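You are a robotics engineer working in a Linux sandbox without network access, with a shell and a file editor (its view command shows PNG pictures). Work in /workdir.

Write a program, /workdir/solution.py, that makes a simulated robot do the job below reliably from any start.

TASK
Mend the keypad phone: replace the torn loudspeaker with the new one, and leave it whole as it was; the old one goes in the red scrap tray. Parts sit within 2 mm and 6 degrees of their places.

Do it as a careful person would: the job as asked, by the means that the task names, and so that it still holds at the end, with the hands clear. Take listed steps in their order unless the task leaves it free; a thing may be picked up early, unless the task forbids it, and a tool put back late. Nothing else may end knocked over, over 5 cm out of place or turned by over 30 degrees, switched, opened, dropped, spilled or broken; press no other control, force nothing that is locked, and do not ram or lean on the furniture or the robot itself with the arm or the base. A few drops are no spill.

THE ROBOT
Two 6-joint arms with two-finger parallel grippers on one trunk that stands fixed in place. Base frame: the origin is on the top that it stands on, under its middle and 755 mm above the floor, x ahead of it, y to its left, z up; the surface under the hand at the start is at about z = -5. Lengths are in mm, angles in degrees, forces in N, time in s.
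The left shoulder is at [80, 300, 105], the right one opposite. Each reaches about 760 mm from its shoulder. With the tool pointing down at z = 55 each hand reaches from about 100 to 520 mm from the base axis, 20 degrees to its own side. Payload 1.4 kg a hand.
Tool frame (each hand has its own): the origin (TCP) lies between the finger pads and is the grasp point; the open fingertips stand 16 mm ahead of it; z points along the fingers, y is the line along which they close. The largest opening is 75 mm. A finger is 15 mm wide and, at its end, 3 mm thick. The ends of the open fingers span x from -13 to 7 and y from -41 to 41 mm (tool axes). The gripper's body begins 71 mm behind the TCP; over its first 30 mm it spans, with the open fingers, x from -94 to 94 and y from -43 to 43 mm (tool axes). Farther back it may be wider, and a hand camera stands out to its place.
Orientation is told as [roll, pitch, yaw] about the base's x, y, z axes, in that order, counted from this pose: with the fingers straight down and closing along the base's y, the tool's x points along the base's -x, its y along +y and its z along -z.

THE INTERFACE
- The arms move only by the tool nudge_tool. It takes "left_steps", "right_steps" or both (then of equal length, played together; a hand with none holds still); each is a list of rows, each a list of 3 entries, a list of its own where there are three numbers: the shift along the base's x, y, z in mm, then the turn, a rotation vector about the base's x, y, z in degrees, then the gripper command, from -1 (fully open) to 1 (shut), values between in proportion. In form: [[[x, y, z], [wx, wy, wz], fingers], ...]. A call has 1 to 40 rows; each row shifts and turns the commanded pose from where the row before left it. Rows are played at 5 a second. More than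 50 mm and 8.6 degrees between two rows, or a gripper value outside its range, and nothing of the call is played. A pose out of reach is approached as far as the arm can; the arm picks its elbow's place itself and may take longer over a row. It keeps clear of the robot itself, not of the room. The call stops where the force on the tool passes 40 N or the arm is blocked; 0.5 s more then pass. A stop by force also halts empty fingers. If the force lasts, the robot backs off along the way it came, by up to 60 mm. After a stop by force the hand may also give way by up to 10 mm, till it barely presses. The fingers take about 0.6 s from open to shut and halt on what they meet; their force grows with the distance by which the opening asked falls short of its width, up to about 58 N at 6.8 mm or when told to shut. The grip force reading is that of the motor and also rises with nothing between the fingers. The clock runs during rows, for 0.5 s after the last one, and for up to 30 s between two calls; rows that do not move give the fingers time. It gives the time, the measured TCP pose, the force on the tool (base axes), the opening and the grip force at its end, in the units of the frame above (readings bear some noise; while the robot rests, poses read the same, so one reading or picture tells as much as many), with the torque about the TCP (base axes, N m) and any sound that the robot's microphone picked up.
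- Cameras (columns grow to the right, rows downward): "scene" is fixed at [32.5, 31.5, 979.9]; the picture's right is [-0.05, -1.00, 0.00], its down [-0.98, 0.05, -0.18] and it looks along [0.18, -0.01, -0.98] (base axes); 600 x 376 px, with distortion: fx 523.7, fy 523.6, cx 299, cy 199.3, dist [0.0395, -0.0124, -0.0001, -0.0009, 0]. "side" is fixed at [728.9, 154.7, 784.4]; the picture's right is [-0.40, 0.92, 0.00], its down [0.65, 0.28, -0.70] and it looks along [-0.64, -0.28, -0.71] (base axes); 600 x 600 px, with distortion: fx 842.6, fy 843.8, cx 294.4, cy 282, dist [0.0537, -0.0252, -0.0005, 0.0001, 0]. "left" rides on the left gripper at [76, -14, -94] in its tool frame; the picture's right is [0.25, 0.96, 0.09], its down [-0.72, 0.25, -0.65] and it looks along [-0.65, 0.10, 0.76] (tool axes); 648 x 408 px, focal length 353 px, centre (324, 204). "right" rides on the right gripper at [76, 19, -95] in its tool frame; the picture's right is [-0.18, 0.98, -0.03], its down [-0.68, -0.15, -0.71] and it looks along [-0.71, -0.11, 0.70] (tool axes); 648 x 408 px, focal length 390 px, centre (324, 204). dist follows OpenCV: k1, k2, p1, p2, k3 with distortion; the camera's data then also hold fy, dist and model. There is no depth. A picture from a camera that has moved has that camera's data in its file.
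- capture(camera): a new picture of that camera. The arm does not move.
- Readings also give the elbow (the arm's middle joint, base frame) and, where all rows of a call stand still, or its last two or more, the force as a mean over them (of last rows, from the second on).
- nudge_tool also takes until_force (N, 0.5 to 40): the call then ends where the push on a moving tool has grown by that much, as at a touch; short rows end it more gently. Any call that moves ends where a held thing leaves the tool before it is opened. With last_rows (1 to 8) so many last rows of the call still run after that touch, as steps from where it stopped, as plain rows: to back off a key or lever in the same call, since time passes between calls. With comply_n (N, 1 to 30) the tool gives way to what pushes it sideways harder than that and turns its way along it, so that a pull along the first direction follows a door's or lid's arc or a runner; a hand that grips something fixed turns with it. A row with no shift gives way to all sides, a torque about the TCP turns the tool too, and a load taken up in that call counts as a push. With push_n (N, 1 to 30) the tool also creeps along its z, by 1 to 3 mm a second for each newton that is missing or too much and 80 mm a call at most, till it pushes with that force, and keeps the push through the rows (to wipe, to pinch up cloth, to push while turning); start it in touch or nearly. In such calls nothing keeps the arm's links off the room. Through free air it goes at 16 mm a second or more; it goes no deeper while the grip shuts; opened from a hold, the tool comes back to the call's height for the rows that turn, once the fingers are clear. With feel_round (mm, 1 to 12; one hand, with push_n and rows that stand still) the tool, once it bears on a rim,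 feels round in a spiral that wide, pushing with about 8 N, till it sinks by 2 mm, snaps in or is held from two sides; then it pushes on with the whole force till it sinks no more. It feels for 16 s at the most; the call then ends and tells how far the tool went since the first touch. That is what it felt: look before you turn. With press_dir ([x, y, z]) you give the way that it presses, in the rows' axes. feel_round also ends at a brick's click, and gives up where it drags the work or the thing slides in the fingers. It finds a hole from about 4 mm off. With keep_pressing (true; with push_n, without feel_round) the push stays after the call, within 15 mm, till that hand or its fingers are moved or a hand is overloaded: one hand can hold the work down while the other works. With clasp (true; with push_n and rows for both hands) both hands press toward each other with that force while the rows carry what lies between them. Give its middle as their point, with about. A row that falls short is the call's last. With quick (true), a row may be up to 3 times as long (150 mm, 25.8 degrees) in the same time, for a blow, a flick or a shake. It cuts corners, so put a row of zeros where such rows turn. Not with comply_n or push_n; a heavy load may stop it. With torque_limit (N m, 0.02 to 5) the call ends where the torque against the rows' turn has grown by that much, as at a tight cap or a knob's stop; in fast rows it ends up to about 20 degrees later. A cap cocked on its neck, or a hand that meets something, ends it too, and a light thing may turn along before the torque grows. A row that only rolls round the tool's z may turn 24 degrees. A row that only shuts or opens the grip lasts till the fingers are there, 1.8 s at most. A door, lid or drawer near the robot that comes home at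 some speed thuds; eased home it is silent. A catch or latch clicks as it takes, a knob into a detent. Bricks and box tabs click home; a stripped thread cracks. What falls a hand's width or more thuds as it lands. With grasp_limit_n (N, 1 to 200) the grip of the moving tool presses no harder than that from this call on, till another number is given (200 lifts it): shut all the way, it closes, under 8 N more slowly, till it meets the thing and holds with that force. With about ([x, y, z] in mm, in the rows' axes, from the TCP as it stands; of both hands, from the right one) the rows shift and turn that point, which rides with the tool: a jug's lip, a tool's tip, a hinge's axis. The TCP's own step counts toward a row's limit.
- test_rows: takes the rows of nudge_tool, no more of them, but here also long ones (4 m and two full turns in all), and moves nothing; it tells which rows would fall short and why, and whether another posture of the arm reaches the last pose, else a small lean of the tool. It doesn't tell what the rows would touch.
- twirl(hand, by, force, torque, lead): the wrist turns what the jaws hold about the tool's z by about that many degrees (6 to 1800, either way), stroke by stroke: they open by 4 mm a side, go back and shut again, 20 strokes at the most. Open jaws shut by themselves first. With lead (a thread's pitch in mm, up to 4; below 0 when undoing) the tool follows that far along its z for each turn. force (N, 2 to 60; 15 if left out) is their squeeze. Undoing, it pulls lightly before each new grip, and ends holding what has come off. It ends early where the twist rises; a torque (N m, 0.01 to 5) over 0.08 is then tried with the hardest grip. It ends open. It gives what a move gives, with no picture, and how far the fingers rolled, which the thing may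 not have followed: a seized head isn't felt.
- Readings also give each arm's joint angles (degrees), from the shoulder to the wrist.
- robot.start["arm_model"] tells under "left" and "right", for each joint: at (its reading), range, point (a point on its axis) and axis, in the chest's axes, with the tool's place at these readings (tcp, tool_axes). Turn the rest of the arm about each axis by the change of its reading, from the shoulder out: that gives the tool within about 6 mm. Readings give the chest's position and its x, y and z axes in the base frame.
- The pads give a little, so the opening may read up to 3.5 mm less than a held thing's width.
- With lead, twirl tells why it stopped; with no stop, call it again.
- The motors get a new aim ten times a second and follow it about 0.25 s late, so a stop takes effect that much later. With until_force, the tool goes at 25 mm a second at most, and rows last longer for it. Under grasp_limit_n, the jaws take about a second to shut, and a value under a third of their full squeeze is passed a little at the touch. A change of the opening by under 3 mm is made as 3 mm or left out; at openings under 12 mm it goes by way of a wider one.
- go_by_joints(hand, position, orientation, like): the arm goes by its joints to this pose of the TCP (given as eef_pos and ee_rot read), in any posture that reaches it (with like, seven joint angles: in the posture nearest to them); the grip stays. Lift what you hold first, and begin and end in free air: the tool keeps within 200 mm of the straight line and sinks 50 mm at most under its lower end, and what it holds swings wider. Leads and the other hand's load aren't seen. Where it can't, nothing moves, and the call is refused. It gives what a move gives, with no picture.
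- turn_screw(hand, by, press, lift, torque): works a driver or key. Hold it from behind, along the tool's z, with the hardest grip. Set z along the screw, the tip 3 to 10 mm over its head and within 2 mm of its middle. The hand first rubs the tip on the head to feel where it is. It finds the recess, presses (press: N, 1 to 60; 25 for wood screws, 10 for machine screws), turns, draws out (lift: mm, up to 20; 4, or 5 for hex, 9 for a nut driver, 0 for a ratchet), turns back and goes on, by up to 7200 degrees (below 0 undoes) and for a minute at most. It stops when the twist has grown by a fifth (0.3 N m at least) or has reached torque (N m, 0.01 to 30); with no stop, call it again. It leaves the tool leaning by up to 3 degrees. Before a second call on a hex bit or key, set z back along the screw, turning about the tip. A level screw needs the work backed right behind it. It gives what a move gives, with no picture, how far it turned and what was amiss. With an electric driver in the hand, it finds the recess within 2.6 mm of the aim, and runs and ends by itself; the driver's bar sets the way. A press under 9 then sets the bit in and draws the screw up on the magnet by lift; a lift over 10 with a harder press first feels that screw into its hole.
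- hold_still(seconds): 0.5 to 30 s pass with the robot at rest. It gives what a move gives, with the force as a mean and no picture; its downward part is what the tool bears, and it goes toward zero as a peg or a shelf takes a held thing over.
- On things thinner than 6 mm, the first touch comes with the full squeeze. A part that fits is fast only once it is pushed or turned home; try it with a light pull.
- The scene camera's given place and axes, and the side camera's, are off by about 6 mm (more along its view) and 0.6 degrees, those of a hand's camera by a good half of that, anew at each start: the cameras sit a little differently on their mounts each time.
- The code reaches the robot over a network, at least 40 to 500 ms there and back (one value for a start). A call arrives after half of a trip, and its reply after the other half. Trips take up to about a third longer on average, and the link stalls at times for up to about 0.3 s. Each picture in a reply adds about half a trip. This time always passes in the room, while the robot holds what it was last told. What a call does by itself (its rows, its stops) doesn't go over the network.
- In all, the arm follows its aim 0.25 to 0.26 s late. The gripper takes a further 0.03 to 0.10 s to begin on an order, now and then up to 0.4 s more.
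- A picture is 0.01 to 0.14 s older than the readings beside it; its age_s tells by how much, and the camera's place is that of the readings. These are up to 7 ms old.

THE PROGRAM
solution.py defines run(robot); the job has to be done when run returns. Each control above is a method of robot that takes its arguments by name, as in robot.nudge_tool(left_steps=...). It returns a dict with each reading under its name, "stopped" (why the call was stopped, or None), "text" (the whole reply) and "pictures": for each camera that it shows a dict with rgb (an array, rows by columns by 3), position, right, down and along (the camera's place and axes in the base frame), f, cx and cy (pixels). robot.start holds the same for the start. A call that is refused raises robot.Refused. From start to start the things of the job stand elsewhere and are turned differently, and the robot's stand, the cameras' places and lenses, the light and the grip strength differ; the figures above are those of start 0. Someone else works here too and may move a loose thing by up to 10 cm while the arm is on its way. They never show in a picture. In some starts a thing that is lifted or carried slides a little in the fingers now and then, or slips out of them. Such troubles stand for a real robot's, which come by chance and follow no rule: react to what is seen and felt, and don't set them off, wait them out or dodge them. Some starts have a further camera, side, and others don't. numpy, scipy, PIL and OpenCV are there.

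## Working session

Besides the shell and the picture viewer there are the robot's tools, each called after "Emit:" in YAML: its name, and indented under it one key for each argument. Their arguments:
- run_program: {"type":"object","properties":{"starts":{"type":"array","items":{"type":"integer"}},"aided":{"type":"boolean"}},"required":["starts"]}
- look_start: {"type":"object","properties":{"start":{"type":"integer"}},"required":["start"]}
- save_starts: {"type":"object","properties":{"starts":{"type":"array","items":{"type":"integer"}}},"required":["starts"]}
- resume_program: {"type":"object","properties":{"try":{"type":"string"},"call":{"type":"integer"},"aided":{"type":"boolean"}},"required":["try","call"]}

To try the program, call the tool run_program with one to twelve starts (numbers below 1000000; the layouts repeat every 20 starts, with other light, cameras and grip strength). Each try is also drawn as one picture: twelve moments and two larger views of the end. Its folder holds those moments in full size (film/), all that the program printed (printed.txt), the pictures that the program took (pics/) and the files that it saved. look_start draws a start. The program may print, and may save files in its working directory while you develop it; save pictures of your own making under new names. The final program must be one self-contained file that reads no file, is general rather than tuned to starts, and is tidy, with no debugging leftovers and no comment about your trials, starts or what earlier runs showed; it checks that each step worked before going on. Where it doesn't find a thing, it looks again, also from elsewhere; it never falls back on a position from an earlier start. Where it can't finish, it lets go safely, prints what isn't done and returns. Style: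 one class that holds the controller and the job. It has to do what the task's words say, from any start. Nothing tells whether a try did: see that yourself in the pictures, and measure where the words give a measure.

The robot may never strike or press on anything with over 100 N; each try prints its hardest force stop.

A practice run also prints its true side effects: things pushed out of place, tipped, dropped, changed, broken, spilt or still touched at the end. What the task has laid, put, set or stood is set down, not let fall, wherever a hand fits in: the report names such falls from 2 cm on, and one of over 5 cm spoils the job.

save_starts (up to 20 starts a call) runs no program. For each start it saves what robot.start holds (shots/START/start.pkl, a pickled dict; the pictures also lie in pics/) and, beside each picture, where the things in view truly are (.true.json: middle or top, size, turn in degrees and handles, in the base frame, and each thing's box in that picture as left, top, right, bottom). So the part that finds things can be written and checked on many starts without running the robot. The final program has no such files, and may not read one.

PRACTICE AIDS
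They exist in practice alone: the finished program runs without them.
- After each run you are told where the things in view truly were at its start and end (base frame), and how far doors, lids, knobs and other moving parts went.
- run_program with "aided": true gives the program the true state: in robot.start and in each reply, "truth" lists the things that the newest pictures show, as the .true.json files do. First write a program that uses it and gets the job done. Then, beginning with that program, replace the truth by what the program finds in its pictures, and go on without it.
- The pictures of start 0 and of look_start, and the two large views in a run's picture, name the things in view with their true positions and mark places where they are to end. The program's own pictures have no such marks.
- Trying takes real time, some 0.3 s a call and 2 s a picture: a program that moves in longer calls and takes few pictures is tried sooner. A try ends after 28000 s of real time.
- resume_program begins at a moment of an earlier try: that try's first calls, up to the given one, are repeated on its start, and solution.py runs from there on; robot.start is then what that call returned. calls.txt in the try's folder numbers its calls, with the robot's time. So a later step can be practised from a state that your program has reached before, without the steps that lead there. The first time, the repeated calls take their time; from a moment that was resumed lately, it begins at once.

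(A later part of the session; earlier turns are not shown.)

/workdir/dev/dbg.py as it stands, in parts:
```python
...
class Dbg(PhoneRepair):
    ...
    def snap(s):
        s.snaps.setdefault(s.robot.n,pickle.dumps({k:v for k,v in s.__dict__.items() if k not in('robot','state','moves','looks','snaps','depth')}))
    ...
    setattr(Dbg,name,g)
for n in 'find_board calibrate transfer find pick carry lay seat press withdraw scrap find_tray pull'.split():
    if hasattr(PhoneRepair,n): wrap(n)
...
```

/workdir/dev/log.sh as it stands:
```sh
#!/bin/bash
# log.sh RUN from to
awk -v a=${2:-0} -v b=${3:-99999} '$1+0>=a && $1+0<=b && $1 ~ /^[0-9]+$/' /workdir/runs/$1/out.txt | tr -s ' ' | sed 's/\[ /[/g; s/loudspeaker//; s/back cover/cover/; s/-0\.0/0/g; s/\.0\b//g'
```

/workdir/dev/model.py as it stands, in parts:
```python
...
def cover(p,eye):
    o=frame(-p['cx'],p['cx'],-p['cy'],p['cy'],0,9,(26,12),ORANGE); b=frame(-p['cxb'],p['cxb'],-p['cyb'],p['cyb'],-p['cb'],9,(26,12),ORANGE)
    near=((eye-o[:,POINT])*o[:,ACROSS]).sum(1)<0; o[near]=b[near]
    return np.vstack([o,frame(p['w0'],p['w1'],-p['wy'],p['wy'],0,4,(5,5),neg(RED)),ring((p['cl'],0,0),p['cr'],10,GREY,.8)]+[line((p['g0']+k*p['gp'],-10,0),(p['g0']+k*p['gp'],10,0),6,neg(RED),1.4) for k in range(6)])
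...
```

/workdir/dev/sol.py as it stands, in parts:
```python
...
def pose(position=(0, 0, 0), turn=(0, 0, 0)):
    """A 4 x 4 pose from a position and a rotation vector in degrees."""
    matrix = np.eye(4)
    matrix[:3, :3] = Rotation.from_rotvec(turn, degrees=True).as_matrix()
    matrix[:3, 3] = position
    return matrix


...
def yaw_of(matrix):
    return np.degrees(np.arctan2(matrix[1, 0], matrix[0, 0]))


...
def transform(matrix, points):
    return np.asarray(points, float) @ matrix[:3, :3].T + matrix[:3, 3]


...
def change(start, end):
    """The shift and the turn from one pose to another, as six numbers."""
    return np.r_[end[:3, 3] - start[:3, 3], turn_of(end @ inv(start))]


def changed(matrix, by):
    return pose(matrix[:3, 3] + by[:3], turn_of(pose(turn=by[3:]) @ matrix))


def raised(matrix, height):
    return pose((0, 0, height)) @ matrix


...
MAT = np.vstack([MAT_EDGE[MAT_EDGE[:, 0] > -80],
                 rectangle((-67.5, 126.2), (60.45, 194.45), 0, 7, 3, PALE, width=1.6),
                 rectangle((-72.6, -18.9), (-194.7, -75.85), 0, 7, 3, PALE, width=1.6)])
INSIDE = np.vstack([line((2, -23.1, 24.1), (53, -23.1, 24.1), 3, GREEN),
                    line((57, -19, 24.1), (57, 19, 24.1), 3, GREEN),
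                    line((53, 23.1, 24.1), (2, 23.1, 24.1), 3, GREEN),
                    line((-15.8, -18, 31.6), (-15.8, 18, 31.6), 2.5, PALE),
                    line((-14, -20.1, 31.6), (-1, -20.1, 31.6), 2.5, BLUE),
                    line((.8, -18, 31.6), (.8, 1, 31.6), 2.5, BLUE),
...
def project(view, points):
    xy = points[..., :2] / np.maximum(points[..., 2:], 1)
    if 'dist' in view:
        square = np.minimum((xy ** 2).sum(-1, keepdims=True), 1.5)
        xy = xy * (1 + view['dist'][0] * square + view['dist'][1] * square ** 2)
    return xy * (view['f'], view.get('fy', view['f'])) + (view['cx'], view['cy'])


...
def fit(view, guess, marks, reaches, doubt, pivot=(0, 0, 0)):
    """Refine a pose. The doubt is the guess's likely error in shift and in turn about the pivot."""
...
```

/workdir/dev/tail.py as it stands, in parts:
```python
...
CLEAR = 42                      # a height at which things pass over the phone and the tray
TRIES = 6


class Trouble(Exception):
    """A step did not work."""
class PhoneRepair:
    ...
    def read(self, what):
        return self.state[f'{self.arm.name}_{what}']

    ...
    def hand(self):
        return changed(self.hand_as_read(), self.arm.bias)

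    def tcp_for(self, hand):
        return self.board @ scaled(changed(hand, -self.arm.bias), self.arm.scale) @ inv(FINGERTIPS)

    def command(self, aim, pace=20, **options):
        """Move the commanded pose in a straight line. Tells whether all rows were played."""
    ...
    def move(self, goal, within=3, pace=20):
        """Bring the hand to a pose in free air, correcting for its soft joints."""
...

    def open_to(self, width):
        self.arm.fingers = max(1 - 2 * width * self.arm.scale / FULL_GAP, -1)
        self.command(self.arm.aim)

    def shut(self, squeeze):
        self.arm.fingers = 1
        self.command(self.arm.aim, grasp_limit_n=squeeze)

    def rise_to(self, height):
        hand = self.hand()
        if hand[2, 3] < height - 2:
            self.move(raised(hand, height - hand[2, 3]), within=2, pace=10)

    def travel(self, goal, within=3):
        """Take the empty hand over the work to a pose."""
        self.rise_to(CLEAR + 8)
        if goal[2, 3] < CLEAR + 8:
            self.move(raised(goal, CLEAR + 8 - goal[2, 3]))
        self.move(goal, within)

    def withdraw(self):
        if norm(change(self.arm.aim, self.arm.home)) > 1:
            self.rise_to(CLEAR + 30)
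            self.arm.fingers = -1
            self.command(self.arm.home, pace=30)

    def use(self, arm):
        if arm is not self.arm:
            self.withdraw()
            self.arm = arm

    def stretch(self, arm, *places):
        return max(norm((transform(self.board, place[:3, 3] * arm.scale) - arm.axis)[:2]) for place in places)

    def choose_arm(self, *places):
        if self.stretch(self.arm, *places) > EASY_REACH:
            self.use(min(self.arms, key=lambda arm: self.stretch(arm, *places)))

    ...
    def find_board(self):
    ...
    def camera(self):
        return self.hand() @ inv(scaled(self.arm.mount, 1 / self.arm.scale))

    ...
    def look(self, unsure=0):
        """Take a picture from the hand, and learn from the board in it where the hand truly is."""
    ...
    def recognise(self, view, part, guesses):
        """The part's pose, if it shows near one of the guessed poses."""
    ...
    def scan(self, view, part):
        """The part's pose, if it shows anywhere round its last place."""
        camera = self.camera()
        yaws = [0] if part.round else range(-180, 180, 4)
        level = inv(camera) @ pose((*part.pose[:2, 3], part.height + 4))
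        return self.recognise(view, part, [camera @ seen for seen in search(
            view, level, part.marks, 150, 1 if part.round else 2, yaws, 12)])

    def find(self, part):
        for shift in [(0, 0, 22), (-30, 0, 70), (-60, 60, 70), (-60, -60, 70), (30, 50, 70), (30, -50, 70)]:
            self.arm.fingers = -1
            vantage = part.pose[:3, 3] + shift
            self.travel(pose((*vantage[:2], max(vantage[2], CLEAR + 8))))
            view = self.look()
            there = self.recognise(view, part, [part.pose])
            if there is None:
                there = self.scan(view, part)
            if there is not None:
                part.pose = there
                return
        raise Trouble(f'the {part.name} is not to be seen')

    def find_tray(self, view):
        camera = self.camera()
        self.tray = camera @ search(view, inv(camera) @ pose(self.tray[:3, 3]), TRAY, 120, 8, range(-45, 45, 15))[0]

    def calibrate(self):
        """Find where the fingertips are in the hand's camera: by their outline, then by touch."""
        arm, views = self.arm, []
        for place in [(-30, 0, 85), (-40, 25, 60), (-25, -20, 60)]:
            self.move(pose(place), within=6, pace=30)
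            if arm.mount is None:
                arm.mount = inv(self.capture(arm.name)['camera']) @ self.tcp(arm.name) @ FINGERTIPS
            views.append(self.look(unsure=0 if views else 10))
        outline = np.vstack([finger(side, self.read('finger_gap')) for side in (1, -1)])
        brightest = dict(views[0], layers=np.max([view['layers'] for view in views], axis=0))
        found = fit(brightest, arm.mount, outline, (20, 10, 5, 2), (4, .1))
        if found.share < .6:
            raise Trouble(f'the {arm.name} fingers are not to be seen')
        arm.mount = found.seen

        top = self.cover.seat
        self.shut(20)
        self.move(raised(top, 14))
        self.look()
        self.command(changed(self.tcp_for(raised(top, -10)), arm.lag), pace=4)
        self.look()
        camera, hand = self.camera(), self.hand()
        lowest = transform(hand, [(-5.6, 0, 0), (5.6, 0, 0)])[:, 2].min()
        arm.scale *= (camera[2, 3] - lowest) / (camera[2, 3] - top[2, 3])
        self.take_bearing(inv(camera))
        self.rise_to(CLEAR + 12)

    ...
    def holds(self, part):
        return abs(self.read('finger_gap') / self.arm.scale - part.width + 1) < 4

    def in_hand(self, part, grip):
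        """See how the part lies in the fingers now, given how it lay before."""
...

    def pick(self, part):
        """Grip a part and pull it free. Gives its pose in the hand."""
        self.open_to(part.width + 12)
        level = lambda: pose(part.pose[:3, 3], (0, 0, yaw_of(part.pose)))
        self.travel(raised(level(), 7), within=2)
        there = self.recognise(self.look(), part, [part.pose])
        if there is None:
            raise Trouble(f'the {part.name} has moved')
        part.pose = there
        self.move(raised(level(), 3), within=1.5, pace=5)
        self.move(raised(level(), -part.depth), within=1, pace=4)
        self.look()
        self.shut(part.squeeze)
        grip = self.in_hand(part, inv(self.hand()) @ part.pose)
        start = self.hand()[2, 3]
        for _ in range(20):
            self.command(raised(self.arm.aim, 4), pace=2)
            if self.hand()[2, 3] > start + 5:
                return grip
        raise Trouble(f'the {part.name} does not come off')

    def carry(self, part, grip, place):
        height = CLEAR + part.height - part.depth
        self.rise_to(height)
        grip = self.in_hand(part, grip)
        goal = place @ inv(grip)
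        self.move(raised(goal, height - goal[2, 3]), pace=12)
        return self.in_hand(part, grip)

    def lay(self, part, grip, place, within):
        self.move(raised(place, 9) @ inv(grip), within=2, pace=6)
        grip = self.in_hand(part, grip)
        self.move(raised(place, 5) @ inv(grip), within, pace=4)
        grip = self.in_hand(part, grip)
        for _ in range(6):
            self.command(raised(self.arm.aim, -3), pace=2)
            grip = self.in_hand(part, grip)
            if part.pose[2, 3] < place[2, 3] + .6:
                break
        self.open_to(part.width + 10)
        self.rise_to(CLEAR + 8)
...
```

```bash
cd /workdir/dev && python3 - <<'EOF'
s=open('tail.py').read()
s=s.replace("TRIES = 6\n","STIFFNESS = np.repeat([1.4, .175], [4, 3])  # N m for each degree that a joint is off its aim\nTRIES = 8\n")
s=s.replace("    def open_to(self, width):",'''    def give(self):
        """How far the aim must shift and turn for each newton that the hand is to pull straight up."""
        model = self.robot.start['arm_model'][self.arm.name]
        link, joints = np.eye(4), []
        for point, axis, at, angle in zip(model['point'], model['axis'], model['at'], self.read('joint angles')):
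            joints.append((transform(link, point), link[:3, :3] @ axis))
            link = link @ pose(point, np.multiply(axis, angle - at)) @ pose(np.negative(point))
        tcp = transform(link, model['tcp'])
        jacobian = np.transpose([np.r_[np.radians(np.cross(axis, tcp - point)), axis] for point, axis in joints])
        return jacobian @ (np.degrees(jacobian[2]) / 1000 / STIFFNESS)

    def touch_down(self):
        """Lower the hand till it bears on something with a few newtons."""
        for _ in range(15):
            self.command(raised(self.arm.aim, -3), pace=1.5)
            if change(self.tcp(self.arm.name), self.arm.aim)[2] < min(self.arm.lag[2], -1) - 6:
                return
        raise Trouble('nothing is felt under the hand')

    def ease(self):
        self.command(changed(self.tcp(self.arm.name), self.arm.lag))

    def open_to(self, width):''')
i=s.index("    def find(self, part):"); j=s.index("    def calibrate(self):")
s=s[:i]+'''    def find(self, part):
        """Look for a part from above its last place, then from elsewhere."""
        for shift in [(-5, 0, 20), (-30, 0, 70), (-60, 60, 70), (-60, -60, 70), (30, 50, 70), (30, -50, 70)]:
            x, y, z = part.pose[:3, 3] + shift
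            vantage = pose((x, y, np.clip(z, CLEAR + 8, 100)))
            self.choose_arm(vantage)
            self.rise_to(CLEAR + 8)
            self.arm.fingers = -1
            try:
                self.travel(vantage)
            except Trouble:
                continue
            view = self.look()
            there = self.recognise(view, part, [part.pose])
            if there is None:
                there = self.scan(view, part)
            if there is not None:
                part.pose = there
                return
        raise Trouble(f'the {part.name} is not to be seen')

    def find_tray(self, view):
        """Look for the red tray round its last place. Tells whether all of it shows."""
        step = 3
        axis = np.arange(-168, 169, step)
        plane = np.dstack(np.meshgrid(axis, axis, [0])) + self.tray[:3, 3]
        pixels = project(view, transform(inv(self.camera()), plane))
        red, green, blue = cv2.remap(view['layers'], pixels.astype(np.float32), None, cv2.INTER_LINEAR).T[:3]
        mask = cv2.medianBlur((red > 1.4 * np.maximum(green, blue) + 15).T.astype(np.uint8), 3)
        densest = np.argmax(gaussian_filter(mask.astype(float), 30 / step, mode='constant'))
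        mask[norm(plane - plane.reshape(-1, 3)[densest], axis=2) > 90] = 0
        if mask.sum() * step ** 2 < 1500:
            return False
        middle, sides, _ = cv2.minAreaRect(plane[mask > 0, :2].astype(np.float32))
        self.tray = pose((*middle, self.tray[2, 3]))
        return min(sides) > 80

'''+s[j:]
s=s.replace('''        self.move(raised(top, 14))
        self.look()
        self.command(changed(self.tcp_for(raised(top, -10)), arm.lag), pace=4)
''','''        self.move(raised(top, 10))
        self.touch_down()
''')
i=s.index("    def pick(self, part):")
s=s[:i]+'''    def pick(self, part):
        """Grip a part across its middle. Gives its pose in the hand."""
        def above(height):
            return raised(pose(part.pose[:3, 3], (0, 0, yaw_of(part.pose))), height)

        self.open_to(part.width + 12)
        self.travel(above(6), within=2)
        there = self.recognise(self.look(), part, [part.pose])
        if there is None:
            raise Trouble(f'the {part.name} has moved')
        part.pose = there
        self.move(above(3), within=1.5, pace=5)
        for _ in range(5):
            self.move(above(-part.depth), within=1, pace=4)
            self.shut(part.squeeze)
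            grip = self.in_hand(part, inv(self.hand()) @ part.pose)
            if abs(grip[0, 3]) < 2 and abs(grip[2, 3] - part.depth) < part.height / 5:
                return grip
            self.open_to(part.width + 8)
        raise Trouble(f'the {part.name} gives no good grip')

    def pull(self, part):
        """Pull a part straight up, ever harder, till its clips let go."""
        start, height, give = self.arm.aim, self.hand()[2, 3], self.give()
        for force in np.arange(2, 33, 1.5):
            if not self.command(changed(start, give * force), pace=2) or not self.holds(part):
                part.squeeze = min(part.squeeze + 10, 55)
                raise Trouble(f'the fingers slid off the {part.name}')
            if 'pop' in self.state['text'] or self.hand()[2, 3] > height + 8:
                return
        raise Trouble(f'the {part.name} does not come off')

    def carry(self, part, grip, place):
        """Take the held part over the work to above a place."""
        for stop in (self.hand() @ grip, place):
            self.move(raised(stop, CLEAR + part.height - stop[2, 3]) @ inv(grip), pace=12)
            grip = self.in_hand(part, grip)
        return grip

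    def release(self, part):
        self.ease()
        self.open_to(part.width + 10)
        self.rise_to(CLEAR + 8)

    def lay(self, part, grip, place):
        self.move(raised(place, 6) @ inv(grip), pace=6)
        self.touch_down()
        part.pose = self.hand() @ grip
        self.release(part)

    def align(self, part, grip, place, within):
        """Steer the held part to a pose by sight."""
        for _ in range(12):
            grip = self.in_hand(part, grip)
            miss = change(self.hand(), place @ inv(grip))
            if norm(miss[:2]) < within and abs(miss[2]) < 1.5 and norm(miss[3:]) < 1:
                break
            self.command(changed(self.arm.aim, change(self.tcp(self.arm.name), self.tcp_for(place @ inv(grip)))), pace=3)
        self.arm.lag = change(self.tcp(self.arm.name), self.arm.aim).clip(-15, 15)
        return grip

    def seat(self, part, grip):
        """Set the held part on its pegs and, if it has clips, press it till they snap."""
        self.move(raised(part.seat, 10) @ inv(grip), within=1.5, pace=6)
        self.move(raised(part.seat, 5.5) @ inv(grip), within=1.5, pace=3)
        grip = self.align(part, grip, raised(part.seat, 5), .5)
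        self.touch_down()
        self.in_hand(part, grip)
        start, give = self.arm.aim, self.give()
        home = part.round
        for force in np.arange(2, 31, 2):
            if home or not self.command(changed(start, -give * force), pace=3):
                break
            home = 'snap' in self.state['text']
        self.release(part)
        return home

    def lies_at(self, part, place, within):
        miss = change(part.pose, place)
        return norm(miss[:2]) < within and abs(miss[2]) < within and norm(miss[3:]) < 3 * within

    def phone_shows(self):
        return fit(self.look(), inv(self.camera()), INSIDE, (3,), (.3, .1)).hits > 15

    # ------------------------------------------------------------ the steps

    def take_off(self, part):
        self.choose_arm(part.pose, part.rest)
        self.find(part)
        if self.lies_at(part, part.rest, 15):
            return True
        clipped = self.lies_at(part, part.seat, 2)
        grip = self.pick(part)
        if clipped:
            self.pull(part)
            grip = self.carry(part, grip, pose((0, 50, 0)) @ part.seat)
            if not self.phone_shows():
                self.seat(part, self.carry(part, grip, part.seat))
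                raise Trouble('the phone came out of its holder')
        self.lay(part, self.carry(part, grip, part.rest), part.rest)

    def scrap(self, part):
        self.choose_arm(part.pose, self.tray)
        self.find(part)
        if self.lies_at(part, self.tray, 28):
            return True
        grip = self.carry(part, self.pick(part), pose((-35, 0, 0)) @ self.tray)
        print('tray', self.find_tray(self.look()), self.tray[:3, 3])
        self.lay(part, self.carry(part, grip, self.tray), self.tray)

    def put_in(self, part):
        self.choose_arm(part.pose, part.seat)
        self.find(part)
        if self.lies_at(part, part.seat, 1.2):
            return True
        self.seat(part, self.carry(part, self.pick(part), part.seat))

    def attempt(self, step, part):
        self.landmarks = MAT if part is self.cover else np.vstack([MAT, INSIDE])
        for _ in range(TRIES):
            try:
                if step(part):
                    return
            except Trouble as trouble:
                print('Trying again:', trouble)
                self.open_to(part.width + 12)
        raise Trouble(f'the {part.name} does not go to its place')

    def run(self):
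        self.find_board()
        for arm in sorted(self.arms, key=lambda arm: -self.stretch(arm, self.cover.seat, self.cover.rest)):
            self.use(arm)
            self.calibrate()
        for step, part in [(self.take_off, self.cover), (self.take_off, self.shield), (self.scrap, self.torn),
                           (self.put_in, self.new), (self.put_in, self.shield), (self.put_in, self.cover)]:
            self.attempt(step, part)
        self.withdraw()
        print('DONE')


def run(robot):
    PhoneRepair(robot).run()
'''
open('tail.py','w').write(s)
EOF
cat head.py tail.py > sol.py; sed -i "s/'find_board calibrate transfer find pick carry lay seat press withdraw scrap find_tray pull'/'find_board calibrate attempt find pick carry lay seat press withdraw pull'/" dbg.py
cat > ../solution.py <<'EOF'
import sys; sys.path.insert(0,'/workdir/dev')
from dbg import run
EOF
```

```text
(no output)
```

Emit:
run_program:
  starts: [0,2,4,8,12,17]
  aided: true

```text
start 0: the program ran to its end; ended at 499 s after 588 calls; force stops 0; side effects: none; picture: runs/015_start0/film.png
truly, at the start (base frame, mm): new loudspeaker middle [205.0, -163.0, 11.0], turned -94.0 degrees; phone body middle [257.0, -40.0, 21.0], turned -94.0 degrees; back cover middle [257.0, -40.0, 28.0], turned -94.0 degrees; red scrap tray top [301.0, -170.0, 5.0], turned -94.0 degrees; parcel scale tare button middle [475.0, -275.0, 14.0], slid to -0.0 (shut 0.0, open 2.0); bare phone case middle [332.0, 355.0, 1.0], turned -90.0 degrees; empty yellow-topped sleeve middle [316.0, 244.0, -4.0]; sponge middle [256.0, -308.0, 11.0]; scrap tray middle [301.0, -170.0, 12.0], turned -94.0 degrees; sealer time dial middle [421.0, 482.0, 29.0], turned to -45.0 degrees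 (shut -45.0, open 45.0); parcel scale middle [575.0, -295.0, 4.0], turned -134.0 degrees; bare phone case middle [308.0, 465.0, 1.0], turned -96.0 degrees; curing lamp start key middle [518.0, -89.0, 58.0], slid to -0.0 (shut 0.0, open 2.0); sealer arm middle [579.0, 470.0, 147.0], turned to -20.0 degrees (shut -20.0, open 0.0); heat sealer middle [583.0, 382.0, 52.0], turned -94.0 degrees; print key middle [563.0, 93.0, 78.0], slid to -0.0 (shut 0.0, open 2.0)
truly, at the end (base frame, mm): new loudspeaker middle [278.0, -41.0, 26.0], turned -94.0 degrees; phone battery middle [232.0, -38.0, 27.0], turned -94.0 degrees; phone body middle [257.0, -40.0, 21.0], turned -94.0 degrees; speaker shield middle [286.0, -42.0, 28.0], turned -94.0 degrees; back cover middle [319.0, 45.0, 7.0], turned -94.0 degrees; torn loudspeaker middle [308.0, -175.0, 8.0], turned -94.0 degrees; red scrap tray top [301.0, -170.0, 5.0], turned -94.0 degrees; repair board middle [296.0, -43.0, 7.0], turned -94.0 degrees; scrap tray middle [301.0, -170.0, 12.0], turned -94.0 degrees; bare phone case middle [332.0, 355.0, 1.0], turned -90.0 degrees; empty yellow-topped sleeve middle [316.0, 244.0, -4.0]; bare phone case middle [308.0, 465.0, 1.0], turned -96.0 degrees; curing lamp start key middle [518.0, -89.0, 58.0], slid to -0.0 (shut 0.0, open 2.0); sealer arm middle [579.0, 470.0, 147.0], turned to -20.0 degrees (shut -20.0, open 0.0); heat sealer middle [583.0, 382.0, 52.0], turned -94.0 degrees; print key middle [563.0, 93.0, 78.0], slid to -0.0 (shut 0.0, open 2.0)
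truly, parts that move: parcel scale tare button slides from 0 (shut) to 2 (open) mm: -0 at the start, -0 to -0 on the way, -0 at the end; sealer time dial turns from -45 (shut) to 45 (open) degrees: -45 at the start, -45 to -45 on the way, -45 at the end; curing lamp start key slides from 0 (shut) to 2 (open) mm: -0 at the start, -0 to -0 on the way, -0 at the end; sealer arm turns from -20 (shut) to 0 (open) degrees: -20 at the start, -20 to -20 on the way, -20 at the end; print key slides from 0 (shut) to 2 (open) mm: -0 at the start, -0 to -0 on the way, -0 at the end; label printer lid turns from 0 (shut) to 105 (open) degrees: -0 at the start, -0 to -0 on the way, -0 at the end; curing lamp drawer slides from 0 (shut) to 175 (open) mm: 0 at the start, 0 to 0 on the way, 0 at the end
  File "/workdir/dev/dbg.py", line 48, in g
    try: return f(s,*a,**k)
                ~^^^^^^^^^^
  File "/workdir/dev/sol.py", line 683, in attempt
    raise Trouble(f'the {part.name} does not go to its place')
sol.Trouble: the shield does not go to its place 
calls 588 looks 116 sim 499.2 real 615 clicks 4

start 2: the program ran to its end; ended at 757 s after 675 calls; force stops 0; side effects: none; picture: runs/015_start2/film.png
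truly, at the start (base frame, mm): new loudspeaker middle [211.0, -200.0, 11.0], turned -86.0 degrees; phone body middle [250.0, -50.0, 22.0], turned -86.0 degrees; back cover middle [250.0, -50.0, 31.0], turned -86.0 degrees; red scrap tray top [322.0, -191.0, 3.0], turned -86.0 degrees; sponge middle [294.0, -315.0, 8.0]; scrap tray middle [322.0, -191.0, 10.0], turned -86.0 degrees; empty yellow-topped sleeve middle [272.0, 240.0, -6.0]; parcel scale tare button middle [547.0, -274.0, 11.0], slid to -0.0 (shut 0.0, open 2.0); bare phone case middle [237.0, 348.0, -2.0], turned -86.0 degrees; sealer time dial middle [341.0, 491.0, 26.0], turned to -45.0 degrees (shut -45.0, open 45.0); print key middle [539.0, 127.0, 75.0], slid to -0.0 (shut 0.0, open 2.0); sealer arm middle [498.0, 503.0, 144.0], turned to -20.0 degrees (shut -20.0, open 0.0); label printer middle [556.0, 156.0, 33.0], turned -86.0 degrees; heat sealer middle [515.0, 416.0, 50.0], turned -86.0 degrees; label printer lid middle [604.0, 160.0, 78.0], turned to -0.0 degrees (shut 0.0, open 105.0); bare phone case middle [231.0, 458.0, -2.0], turned -88.0 degrees
truly, at the end (base frame, mm): new loudspeaker middle [274.0, -48.0, 28.0], turned -86.0 degrees; phone battery middle [220.0, -52.0, 29.0], turned -86.0 degrees; phone body middle [250.0, -50.0, 22.0], turned -86.0 degrees; speaker shield middle [283.0, -48.0, 30.0], turned -86.0 degrees; back cover middle [303.0, 58.0, 6.0], turned -86.0 degrees; torn loudspeaker middle [326.0, -194.0, 6.0], turned -85.0 degrees; red scrap tray top [322.0, -191.0, 3.0], turned -86.0 degrees; repair board middle [295.0, -47.0, 6.0], turned -86.0 degrees; scrap tray middle [322.0, -191.0, 10.0], turned -86.0 degrees; empty yellow-topped sleeve middle [272.0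, 240.0, -6.0]; bare phone case middle [237.0, 348.0, -2.0], turned -86.0 degrees; sealer time dial middle [341.0, 491.0, 26.0], turned to -45.0 degrees (shut -45.0, open 45.0); print key middle [539.0, 127.0, 75.0], slid to -0.0 (shut 0.0, open 2.0); sealer arm middle [498.0, 503.0, 144.0], turned to -20.0 degrees (shut -20.0, open 0.0); label printer middle [556.0, 156.0, 33.0], turned -86.0 degrees; curing lamp start key middle [520.0, -59.0, 55.0], slid to -0.0 (shut 0.0, open 2.0)
truly, parts that move: parcel scale tare button slides from 0 (shut) to 2 (open) mm: -0 at the start, -0 to -0 on the way, -0 at the end; sealer time dial turns from -45 (shut) to 45 (open) degrees: -45 at the start, -45 to -45 on the way, -45 at the end; print key slides from 0 (shut) to 2 (open) mm: -0 at the start, -0 to -0 on the way, -0 at the end; sealer arm turns from -20 (shut) to 0 (open) degrees: -20 at the start, -20 to -20 on the way, -20 at the end; label printer lid turns from 0 (shut) to 105 (open) degrees: -0 at the start, -0 to -0 on the way, -0 at the end; curing lamp start key slides from 0 (shut) to 2 (open) mm: -0 at the start, -0 to -0 on the way, -0 at the end; curing lamp drawer slides from 0 (shut) to 175 (open) mm: 0 at the start, 0 to 0 on the way, 0 at the end
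  File "/workdir/dev/dbg.py", line 48, in g
    try: return f(s,*a,**k)
                ~^^^^^^^^^^
  File "/workdir/dev/sol.py", line 683, in attempt
    raise Trouble(f'the {part.name} does not go to its place')
sol.Trouble: the shield does not go to its place 
calls 675 looks 147 sim 757.0 real 868 clicks 8

start 4: the program ran to its end; ended at 372 s after 313 calls; force stops 0; side effects: none; picture: runs/015_start4/film.png
truly, at the start (base frame, mm): new loudspeaker middle [225.0, -93.0, 15.0], turned -82.0 degrees; phone body middle [251.0, 50.0, 25.0], turned -82.0 degrees; back cover middle [251.0, 50.0, 34.0], turned -82.0 degrees; red scrap tray top [328.0, -78.0, 8.0], turned -82.0 degrees; print key middle [518.0, 233.0, 80.0], slid to -0.0 (shut 0.0, open 2.0); sponge middle [293.0, -219.0, 13.0]; parcel scale tare button middle [531.0, -264.0, 16.0], slid to -0.0 (shut 0.0, open 2.0); label printer middle [533.0, 263.0, 38.0], turned -83.0 degrees; label printer lid middle [582.0, 269.0, 83.0], turned to -0.0 degrees (shut 0.0, open 105.0); empty yellow-topped sleeve middle [246.0, 334.0, -1.0]; label roll middle [582.0, 269.0, 44.0], turned -83.0 degrees; parcel scale middle [598.0, -187.0, 6.0], turned -74.0 degrees; scrap tray middle [328.0, -78.0, 15.0], turned -82.0 degrees; bare phone case middle [201.0, 445.0, 3.0], turned -74.0 degrees; curing lamp drawer middle [533.0, 82.0, 11.0], slid to 0.0 (shut 0.0, open 175.0); curing lamp start key middle [508.0, 47.0, 60.0], slid to -0.0 (shut 0.0, open 2.0)
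truly, at the end (base frame, mm): new loudspeaker middle [273.0, 52.0, 32.0], turned -81.0 degrees; phone body middle [251.0, 50.0, 25.0], turned -82.0 degrees; back cover middle [251.0, 50.0, 34.0], turned -82.0 degrees; torn loudspeaker middle [333.0, -80.0, 11.0], turned -80.0 degrees; red scrap tray top [328.0, -78.0, 8.0], turned -82.0 degrees; print key middle [518.0, 233.0, 80.0], slid to -0.0 (shut 0.0, open 2.0); sponge middle [293.0, -219.0, 13.0]; parcel scale tare button middle [531.0, -264.0, 16.0], slid to -0.0 (shut 0.0, open 2.0); label printer middle [533.0, 263.0, 38.0], turned -83.0 degrees; empty yellow-topped sleeve middle [246.0, 334.0, -1.0]; label printer lid middle [582.0, 269.0, 83.0], turned to -0.0 degrees (shut 0.0, open 105.0); label roll middle [582.0, 269.0, 44.0], turned -83.0 degrees; scrap tray middle [328.0, -78.0, 15.0], turned -82.0 degrees; parcel scale middle [598.0, -187.0, 6.0], turned -74.0 degrees; bare phone case middle [201.0, 445.0, 3.0], turned -74.0 degrees; curing lamp drawer middle [533.0, 82.0, 11.0], slid to 0.0 (shut 0.0, open 175.0)
truly, parts that move: print key slides from 0 (shut) to 2 (open) mm: -0 at the start, -0 to -0 on the way, -0 at the end; parcel scale tare button slides from 0 (shut) to 2 (open) mm: -0 at the start, -0 to -0 on the way, -0 at the end; label printer lid turns from 0 (shut) to 105 (open) degrees: -0 at the start, -0 to -0 on the way, -0 at the end; curing lamp drawer slides from 0 (shut) to 175 (open) mm: 0 at the start, 0 to 0 on the way, 0 at the end; curing lamp start key slides from 0 (shut) to 2 (open) mm: -0 at the start, -0 to -0 on the way, -0 at the end
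tray True [  61.5 -136.5   11.0]
DONE 
calls 313 looks 73 sim 372.4 real 419 clicks 2

start 8: the program ran to its end; ended at 988 s after 1077 calls; force stops 0; side effects: none; picture: runs/015_start8/film.png
truly, at the start (base frame, mm): new loudspeaker middle [223.0, -220.0, 10.0], turned -88.0 degrees; phone body middle [262.0, -91.0, 20.0], turned -88.0 degrees; back cover middle [262.0, -91.0, 27.0], turned -88.0 degrees; red scrap tray top [320.0, -217.0, 4.0], turned -88.0 degrees; parcel scale tare button middle [506.0, -305.0, 13.0], slid to -0.0 (shut 0.0, open 2.0); scrap tray middle [320.0, -217.0, 11.0], turned -88.0 degrees; bare phone case middle [287.0, 335.0, -1.0], turned -88.0 degrees; sponge middle [280.0, -337.0, 10.0]; empty yellow-topped sleeve middle [288.0, 218.0, -5.0]; sealer time dial middle [370.0, 465.0, 28.0], turned to -45.0 degrees (shut -45.0, open 45.0); bare phone case middle [259.0, 438.0, -1.0], turned -91.0 degrees; heat sealer middle [540.0, 381.0, 51.0], turned -89.0 degrees; parcel scale middle [597.0, -260.0, 3.0], turned -97.0 degrees; curing lamp start key middle [520.0, -94.0, 56.0], slid to -0.0 (shut 0.0, open 2.0); print key middle [548.0, 91.0, 76.0], slid to -0.0 (shut 0.0, open 2.0); repair board middle [302.0, -90.0, 6.0], turned -88.0 degrees
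truly, at the end (base frame, mm): new loudspeaker middle [223.0, -220.0, 10.0], turned -88.0 degrees; phone battery middle [239.0, -91.0, 28.0], turned -87.0 degrees; phone body middle [265.0, -90.0, 23.0], turned -87.0 degrees; speaker shield middle [294.0, -88.0, 31.0], turned -87.0 degrees; back cover middle [313.0, -2.0, 6.0], turned -88.0 degrees; red scrap tray top [320.0, -217.0, 4.0], turned -88.0 degrees; repair board middle [302.0, -90.0, 6.0], turned -88.0 degrees; scrap tray middle [320.0, -217.0, 11.0], turned -88.0 degrees; empty yellow-topped sleeve middle [288.0, 218.0, -5.0]; curing lamp start key middle [520.0, -94.0, 56.0], slid to -0.0 (shut 0.0, open 2.0); heat sealer middle [540.0, 381.0, 51.0], turned -89.0 degrees; sponge middle [280.0, -337.0, 10.0]; print key middle [548.0, 91.0, 76.0], slid to -0.0 (shut 0.0, open 2.0); curing lamp drawer middle [549.0, -61.0, 7.0], slid to 0.0 (shut 0.0, open 175.0); label printer middle [567.0, 119.0, 35.0], turned -89.0 degrees; label printer lid middle [616.0, 120.0, 80.0], turned to -0.0 degrees (shut 0.0, open 105.0)
truly, parts that move: parcel scale tare button slides from 0 (shut) to 2 (open) mm: -0 at the start, -0 to -0 on the way, -0 at the end; sealer time dial turns from -45 (shut) to 45 (open) degrees: -45 at the start, -45 to -45 on the way, -45 at the end; curing lamp start key slides from 0 (shut) to 2 (open) mm: -0 at the start, -0 to -0 on the way, -0 at the end; print key slides from 0 (shut) to 2 (open) mm: -0 at the start, -0 to -0 on the way, -0 at the end; curing lamp drawer slides from 0 (shut) to 175 (open) mm: 0 at the start, 0 to 0 on the way, 0 at the end; label printer lid turns from 0 (shut) to 105 (open) degrees: -0 at the start, -0 to -0 on the way, -0 at the end
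  File "/workdir/dev/dbg.py", line 48, in g
    try: return f(s,*a,**k)
                ~^^^^^^^^^^
  File "/workdir/dev/sol.py", line 683, in attempt
    raise Trouble(f'the {part.name} does not go to its place')
sol.Trouble: the shield does not go to its place 
calls 1077 looks 65 sim 988.2 real 854 clicks 0

start 12: the program ran to its end; ended at 23 s after 21 calls; force stops 0; side effects: none; picture: runs/015_start12/film.png
truly, at the start (base frame, mm): new loudspeaker middle [258.0, -128.0, 10.0], turned -80.0 degrees; phone body middle [279.0, 7.0, 20.0], turned -80.0 degrees; back cover middle [279.0, 7.0, 28.0], turned -80.0 degrees; red scrap tray top [355.0, -111.0, 4.0], turned -80.0 degrees; sponge middle [311.0, -255.0, 10.0]; empty yellow-topped sleeve middle [271.0, 299.0, -5.0]; parcel scale tare button middle [526.0, -247.0, 13.0], slid to -0.0 (shut 0.0, open 2.0); print key middle [542.0, 194.0, 76.0], slid to -0.0 (shut 0.0, open 2.0); label printer middle [558.0, 224.0, 35.0], turned -84.0 degrees; bare phone case middle [247.0, 414.0, -1.0], turned -85.0 degrees; label printer lid middle [606.0, 229.0, 80.0], turned to -0.0 degrees (shut 0.0, open 105.0); scrap tray middle [355.0, -111.0, 11.0], turned -80.0 degrees; label roll middle [606.0, 229.0, 40.0], turned -84.0 degrees; parcel scale middle [605.0, -183.0, 3.0], turned -84.0 degrees; sealer time dial middle [332.0, 552.0, 28.0], turned to -45.0 degrees (shut -45.0, open 45.0); sealer arm middle [489.0, 569.0, 146.0], turned to -20.0 degrees (shut -20.0, open 0.0)
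truly, at the end (base frame, mm): new loudspeaker middle [258.0, -128.0, 10.0], turned -80.0 degrees; phone body middle [279.0, 7.0, 20.0], turned -80.0 degrees; back cover middle [279.0, 7.0, 28.0], turned -80.0 degrees; red scrap tray top [355.0, -111.0, 4.0], turned -80.0 degrees; repair board middle [318.0, 14.0, 6.0], turned -80.0 degrees; scrap tray middle [355.0, -111.0, 11.0], turned -80.0 degrees; empty yellow-topped sleeve middle [271.0, 299.0, -5.0]; print key middle [542.0, 194.0, 76.0], slid to -0.0 (shut 0.0, open 2.0); curing lamp start key middle [529.0, 8.0, 56.0], slid to -0.0 (shut 0.0, open 2.0); label printer middle [558.0, 224.0, 35.0], turned -84.0 degrees; bare phone case middle [247.0, 414.0, -1.0], turned -85.0 degrees; label printer lid middle [606.0, 229.0, 80.0], turned to -0.0 degrees (shut 0.0, open 105.0); label roll middle [606.0, 229.0, 40.0], turned -84.0 degrees; curing lamp drawer middle [556.0, 43.0, 7.0], slid to 0.0 (shut 0.0, open 175.0); curing lamp middle [591.0, 46.0, 25.0], turned -84.0 degrees; sealer time dial middle [332.0, 552.0, 28.0], turned to -45.0 degrees (shut -45.0, open 45.0)
truly, parts that move: parcel scale tare button slides from 0 (shut) to 2 (open) mm: -0 at the start, -0 to -0 on the way, -0 at the end; print key slides from 0 (shut) to 2 (open) mm: -0 at the start, -0 to -0 on the way, -0 at the end; label printer lid turns from 0 (shut) to 105 (open) degrees: -0 at the start, -0 to -0 on the way, -0 at the end; sealer time dial turns from -45 (shut) to 45 (open) degrees: -45 at the start, -45 to -45 on the way, -45 at the end; sealer arm turns from -20 (shut) to 0 (open) degrees: -20 at the start, -20 to -20 on the way, -20 at the end; curing lamp start key slides from 0 (shut) to 2 (open) mm: -0 at the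 start, -0 to -0 on the way, -0 at the end; curing lamp drawer slides from 0 (shut) to 175 (open) mm: 0 at the start, 0 to 0 on the way, 0 at the end
  File "/workdir/dev/sol.py", line 391, in rise_to
    self.move(raised(hand, height - hand[2, 3]), within=2, pace=10)
    ~~~~~~~~~^^^^^^^^^^^^^^^^^^^^^^^^^^^^^^^^^^^^^^^^^^^^^^^^^^^^^^
  File "/workdir/dev/sol.py", line 351, in move
    raise Trouble(f'the {arm.name} arm is blocked or out of reach')
sol.Trouble: the right arm is blocked or out of reach 
calls 21 looks 4 sim 23.0 real 22 clicks 0

start 17: the program ran to its end; ended at 515 s after 588 calls; force stops 0; side effects: none; picture: runs/015_start17/film.png
truly, at the start (base frame, mm): new loudspeaker middle [190.0, -110.0, 17.0], turned -84.0 degrees; phone body middle [224.0, 34.0, 28.0], turned -84.0 degrees; back cover middle [224.0, 34.0, 36.0], turned -84.0 degrees; red scrap tray top [297.0, -100.0, 9.0], turned -84.0 degrees; print key middle [507.0, 218.0, 81.0], slid to -0.0 (shut 0.0, open 2.0); parcel scale tare button middle [481.0, -198.0, 18.0], slid to -0.0 (shut 0.0, open 2.0); label printer middle [523.0, 248.0, 40.0], turned -84.0 degrees; sponge middle [273.0, -229.0, 15.0]; label printer lid middle [572.0, 253.0, 85.0], turned to -0.0 degrees (shut 0.0, open 105.0); label roll middle [572.0, 253.0, 45.0], turned -84.0 degrees; empty yellow-topped sleeve middle [238.0, 325.0, 0.0]; scrap tray middle [297.0, -100.0, 15.0], turned -84.0 degrees; parcel scale middle [559.0, -133.0, 8.0], turned -83.0 degrees; curing lamp drawer middle [520.0, 67.0, 12.0], slid to 0.0 (shut 0.0, open 175.0); label printer cord middle [660.0, 297.0, 14.0]; curing lamp start key middle [493.0, 32.0, 61.0], slid to -0.0 (shut 0.0, open 2.0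)
truly, at the end (base frame, mm): new loudspeaker middle [247.0, 37.0, 34.0], turned -84.0 degrees; phone battery middle [196.0, 32.0, 34.0], turned -84.0 degrees; phone body middle [224.0, 34.0, 28.0], turned -84.0 degrees; speaker shield middle [256.0, 37.0, 35.0], turned -84.0 degrees; back cover middle [273.0, 138.0, 13.0], turned -84.0 degrees; torn loudspeaker middle [300.0, -101.0, 12.0], turned -83.0 degrees; red scrap tray top [297.0, -100.0, 9.0], turned -84.0 degrees; repair board middle [268.0, 39.0, 12.0], turned -84.0 degrees; scrap tray middle [297.0, -100.0, 15.0], turned -84.0 degrees; parcel scale tare button middle [481.0, -198.0, 18.0], slid to -0.0 (shut 0.0, open 2.0); sponge middle [273.0, -229.0, 15.0]; curing lamp start key middle [493.0, 32.0, 61.0], slid to -0.0 (shut 0.0, open 2.0); parcel scale middle [559.0, -133.0, 8.0], turned -83.0 degrees; curing lamp drawer middle [520.0, 67.0, 12.0], slid to 0.0 (shut 0.0, open 175.0); empty yellow-topped sleeve middle [238.0, 325.0, 0.0]; curing lamp middle [555.0, 70.0, 30.0], turned -84.0 degrees
truly, parts that move: print key slides from 0 (shut) to 2 (open) mm: -0 at the start, -0 to -0 on the way, -0 at the end; parcel scale tare button slides from 0 (shut) to 2 (open) mm: -0 at the start, -0 to -0 on the way, -0 at the end; label printer lid turns from 0 (shut) to 105 (open) degrees: -0 at the start, -0 to -0 on the way, -0 at the end; curing lamp drawer slides from 0 (shut) to 175 (open) mm: 0 at the start, 0 to 0 on the way, 0 at the end; curing lamp start key slides from 0 (shut) to 2 (open) mm: -0 at the start, -0 to -0 on the way, -0 at the end
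  File "/workdir/dev/dbg.py", line 48, in g
    try: return f(s,*a,**k)
                ~^^^^^^^^^^
  File "/workdir/dev/sol.py", line 683, in attempt
    raise Trouble(f'the {part.name} does not go to its place')
sol.Trouble: the shield does not go to its place 
calls 588 looks 127 sim 514.7 real 640 clicks 8
```

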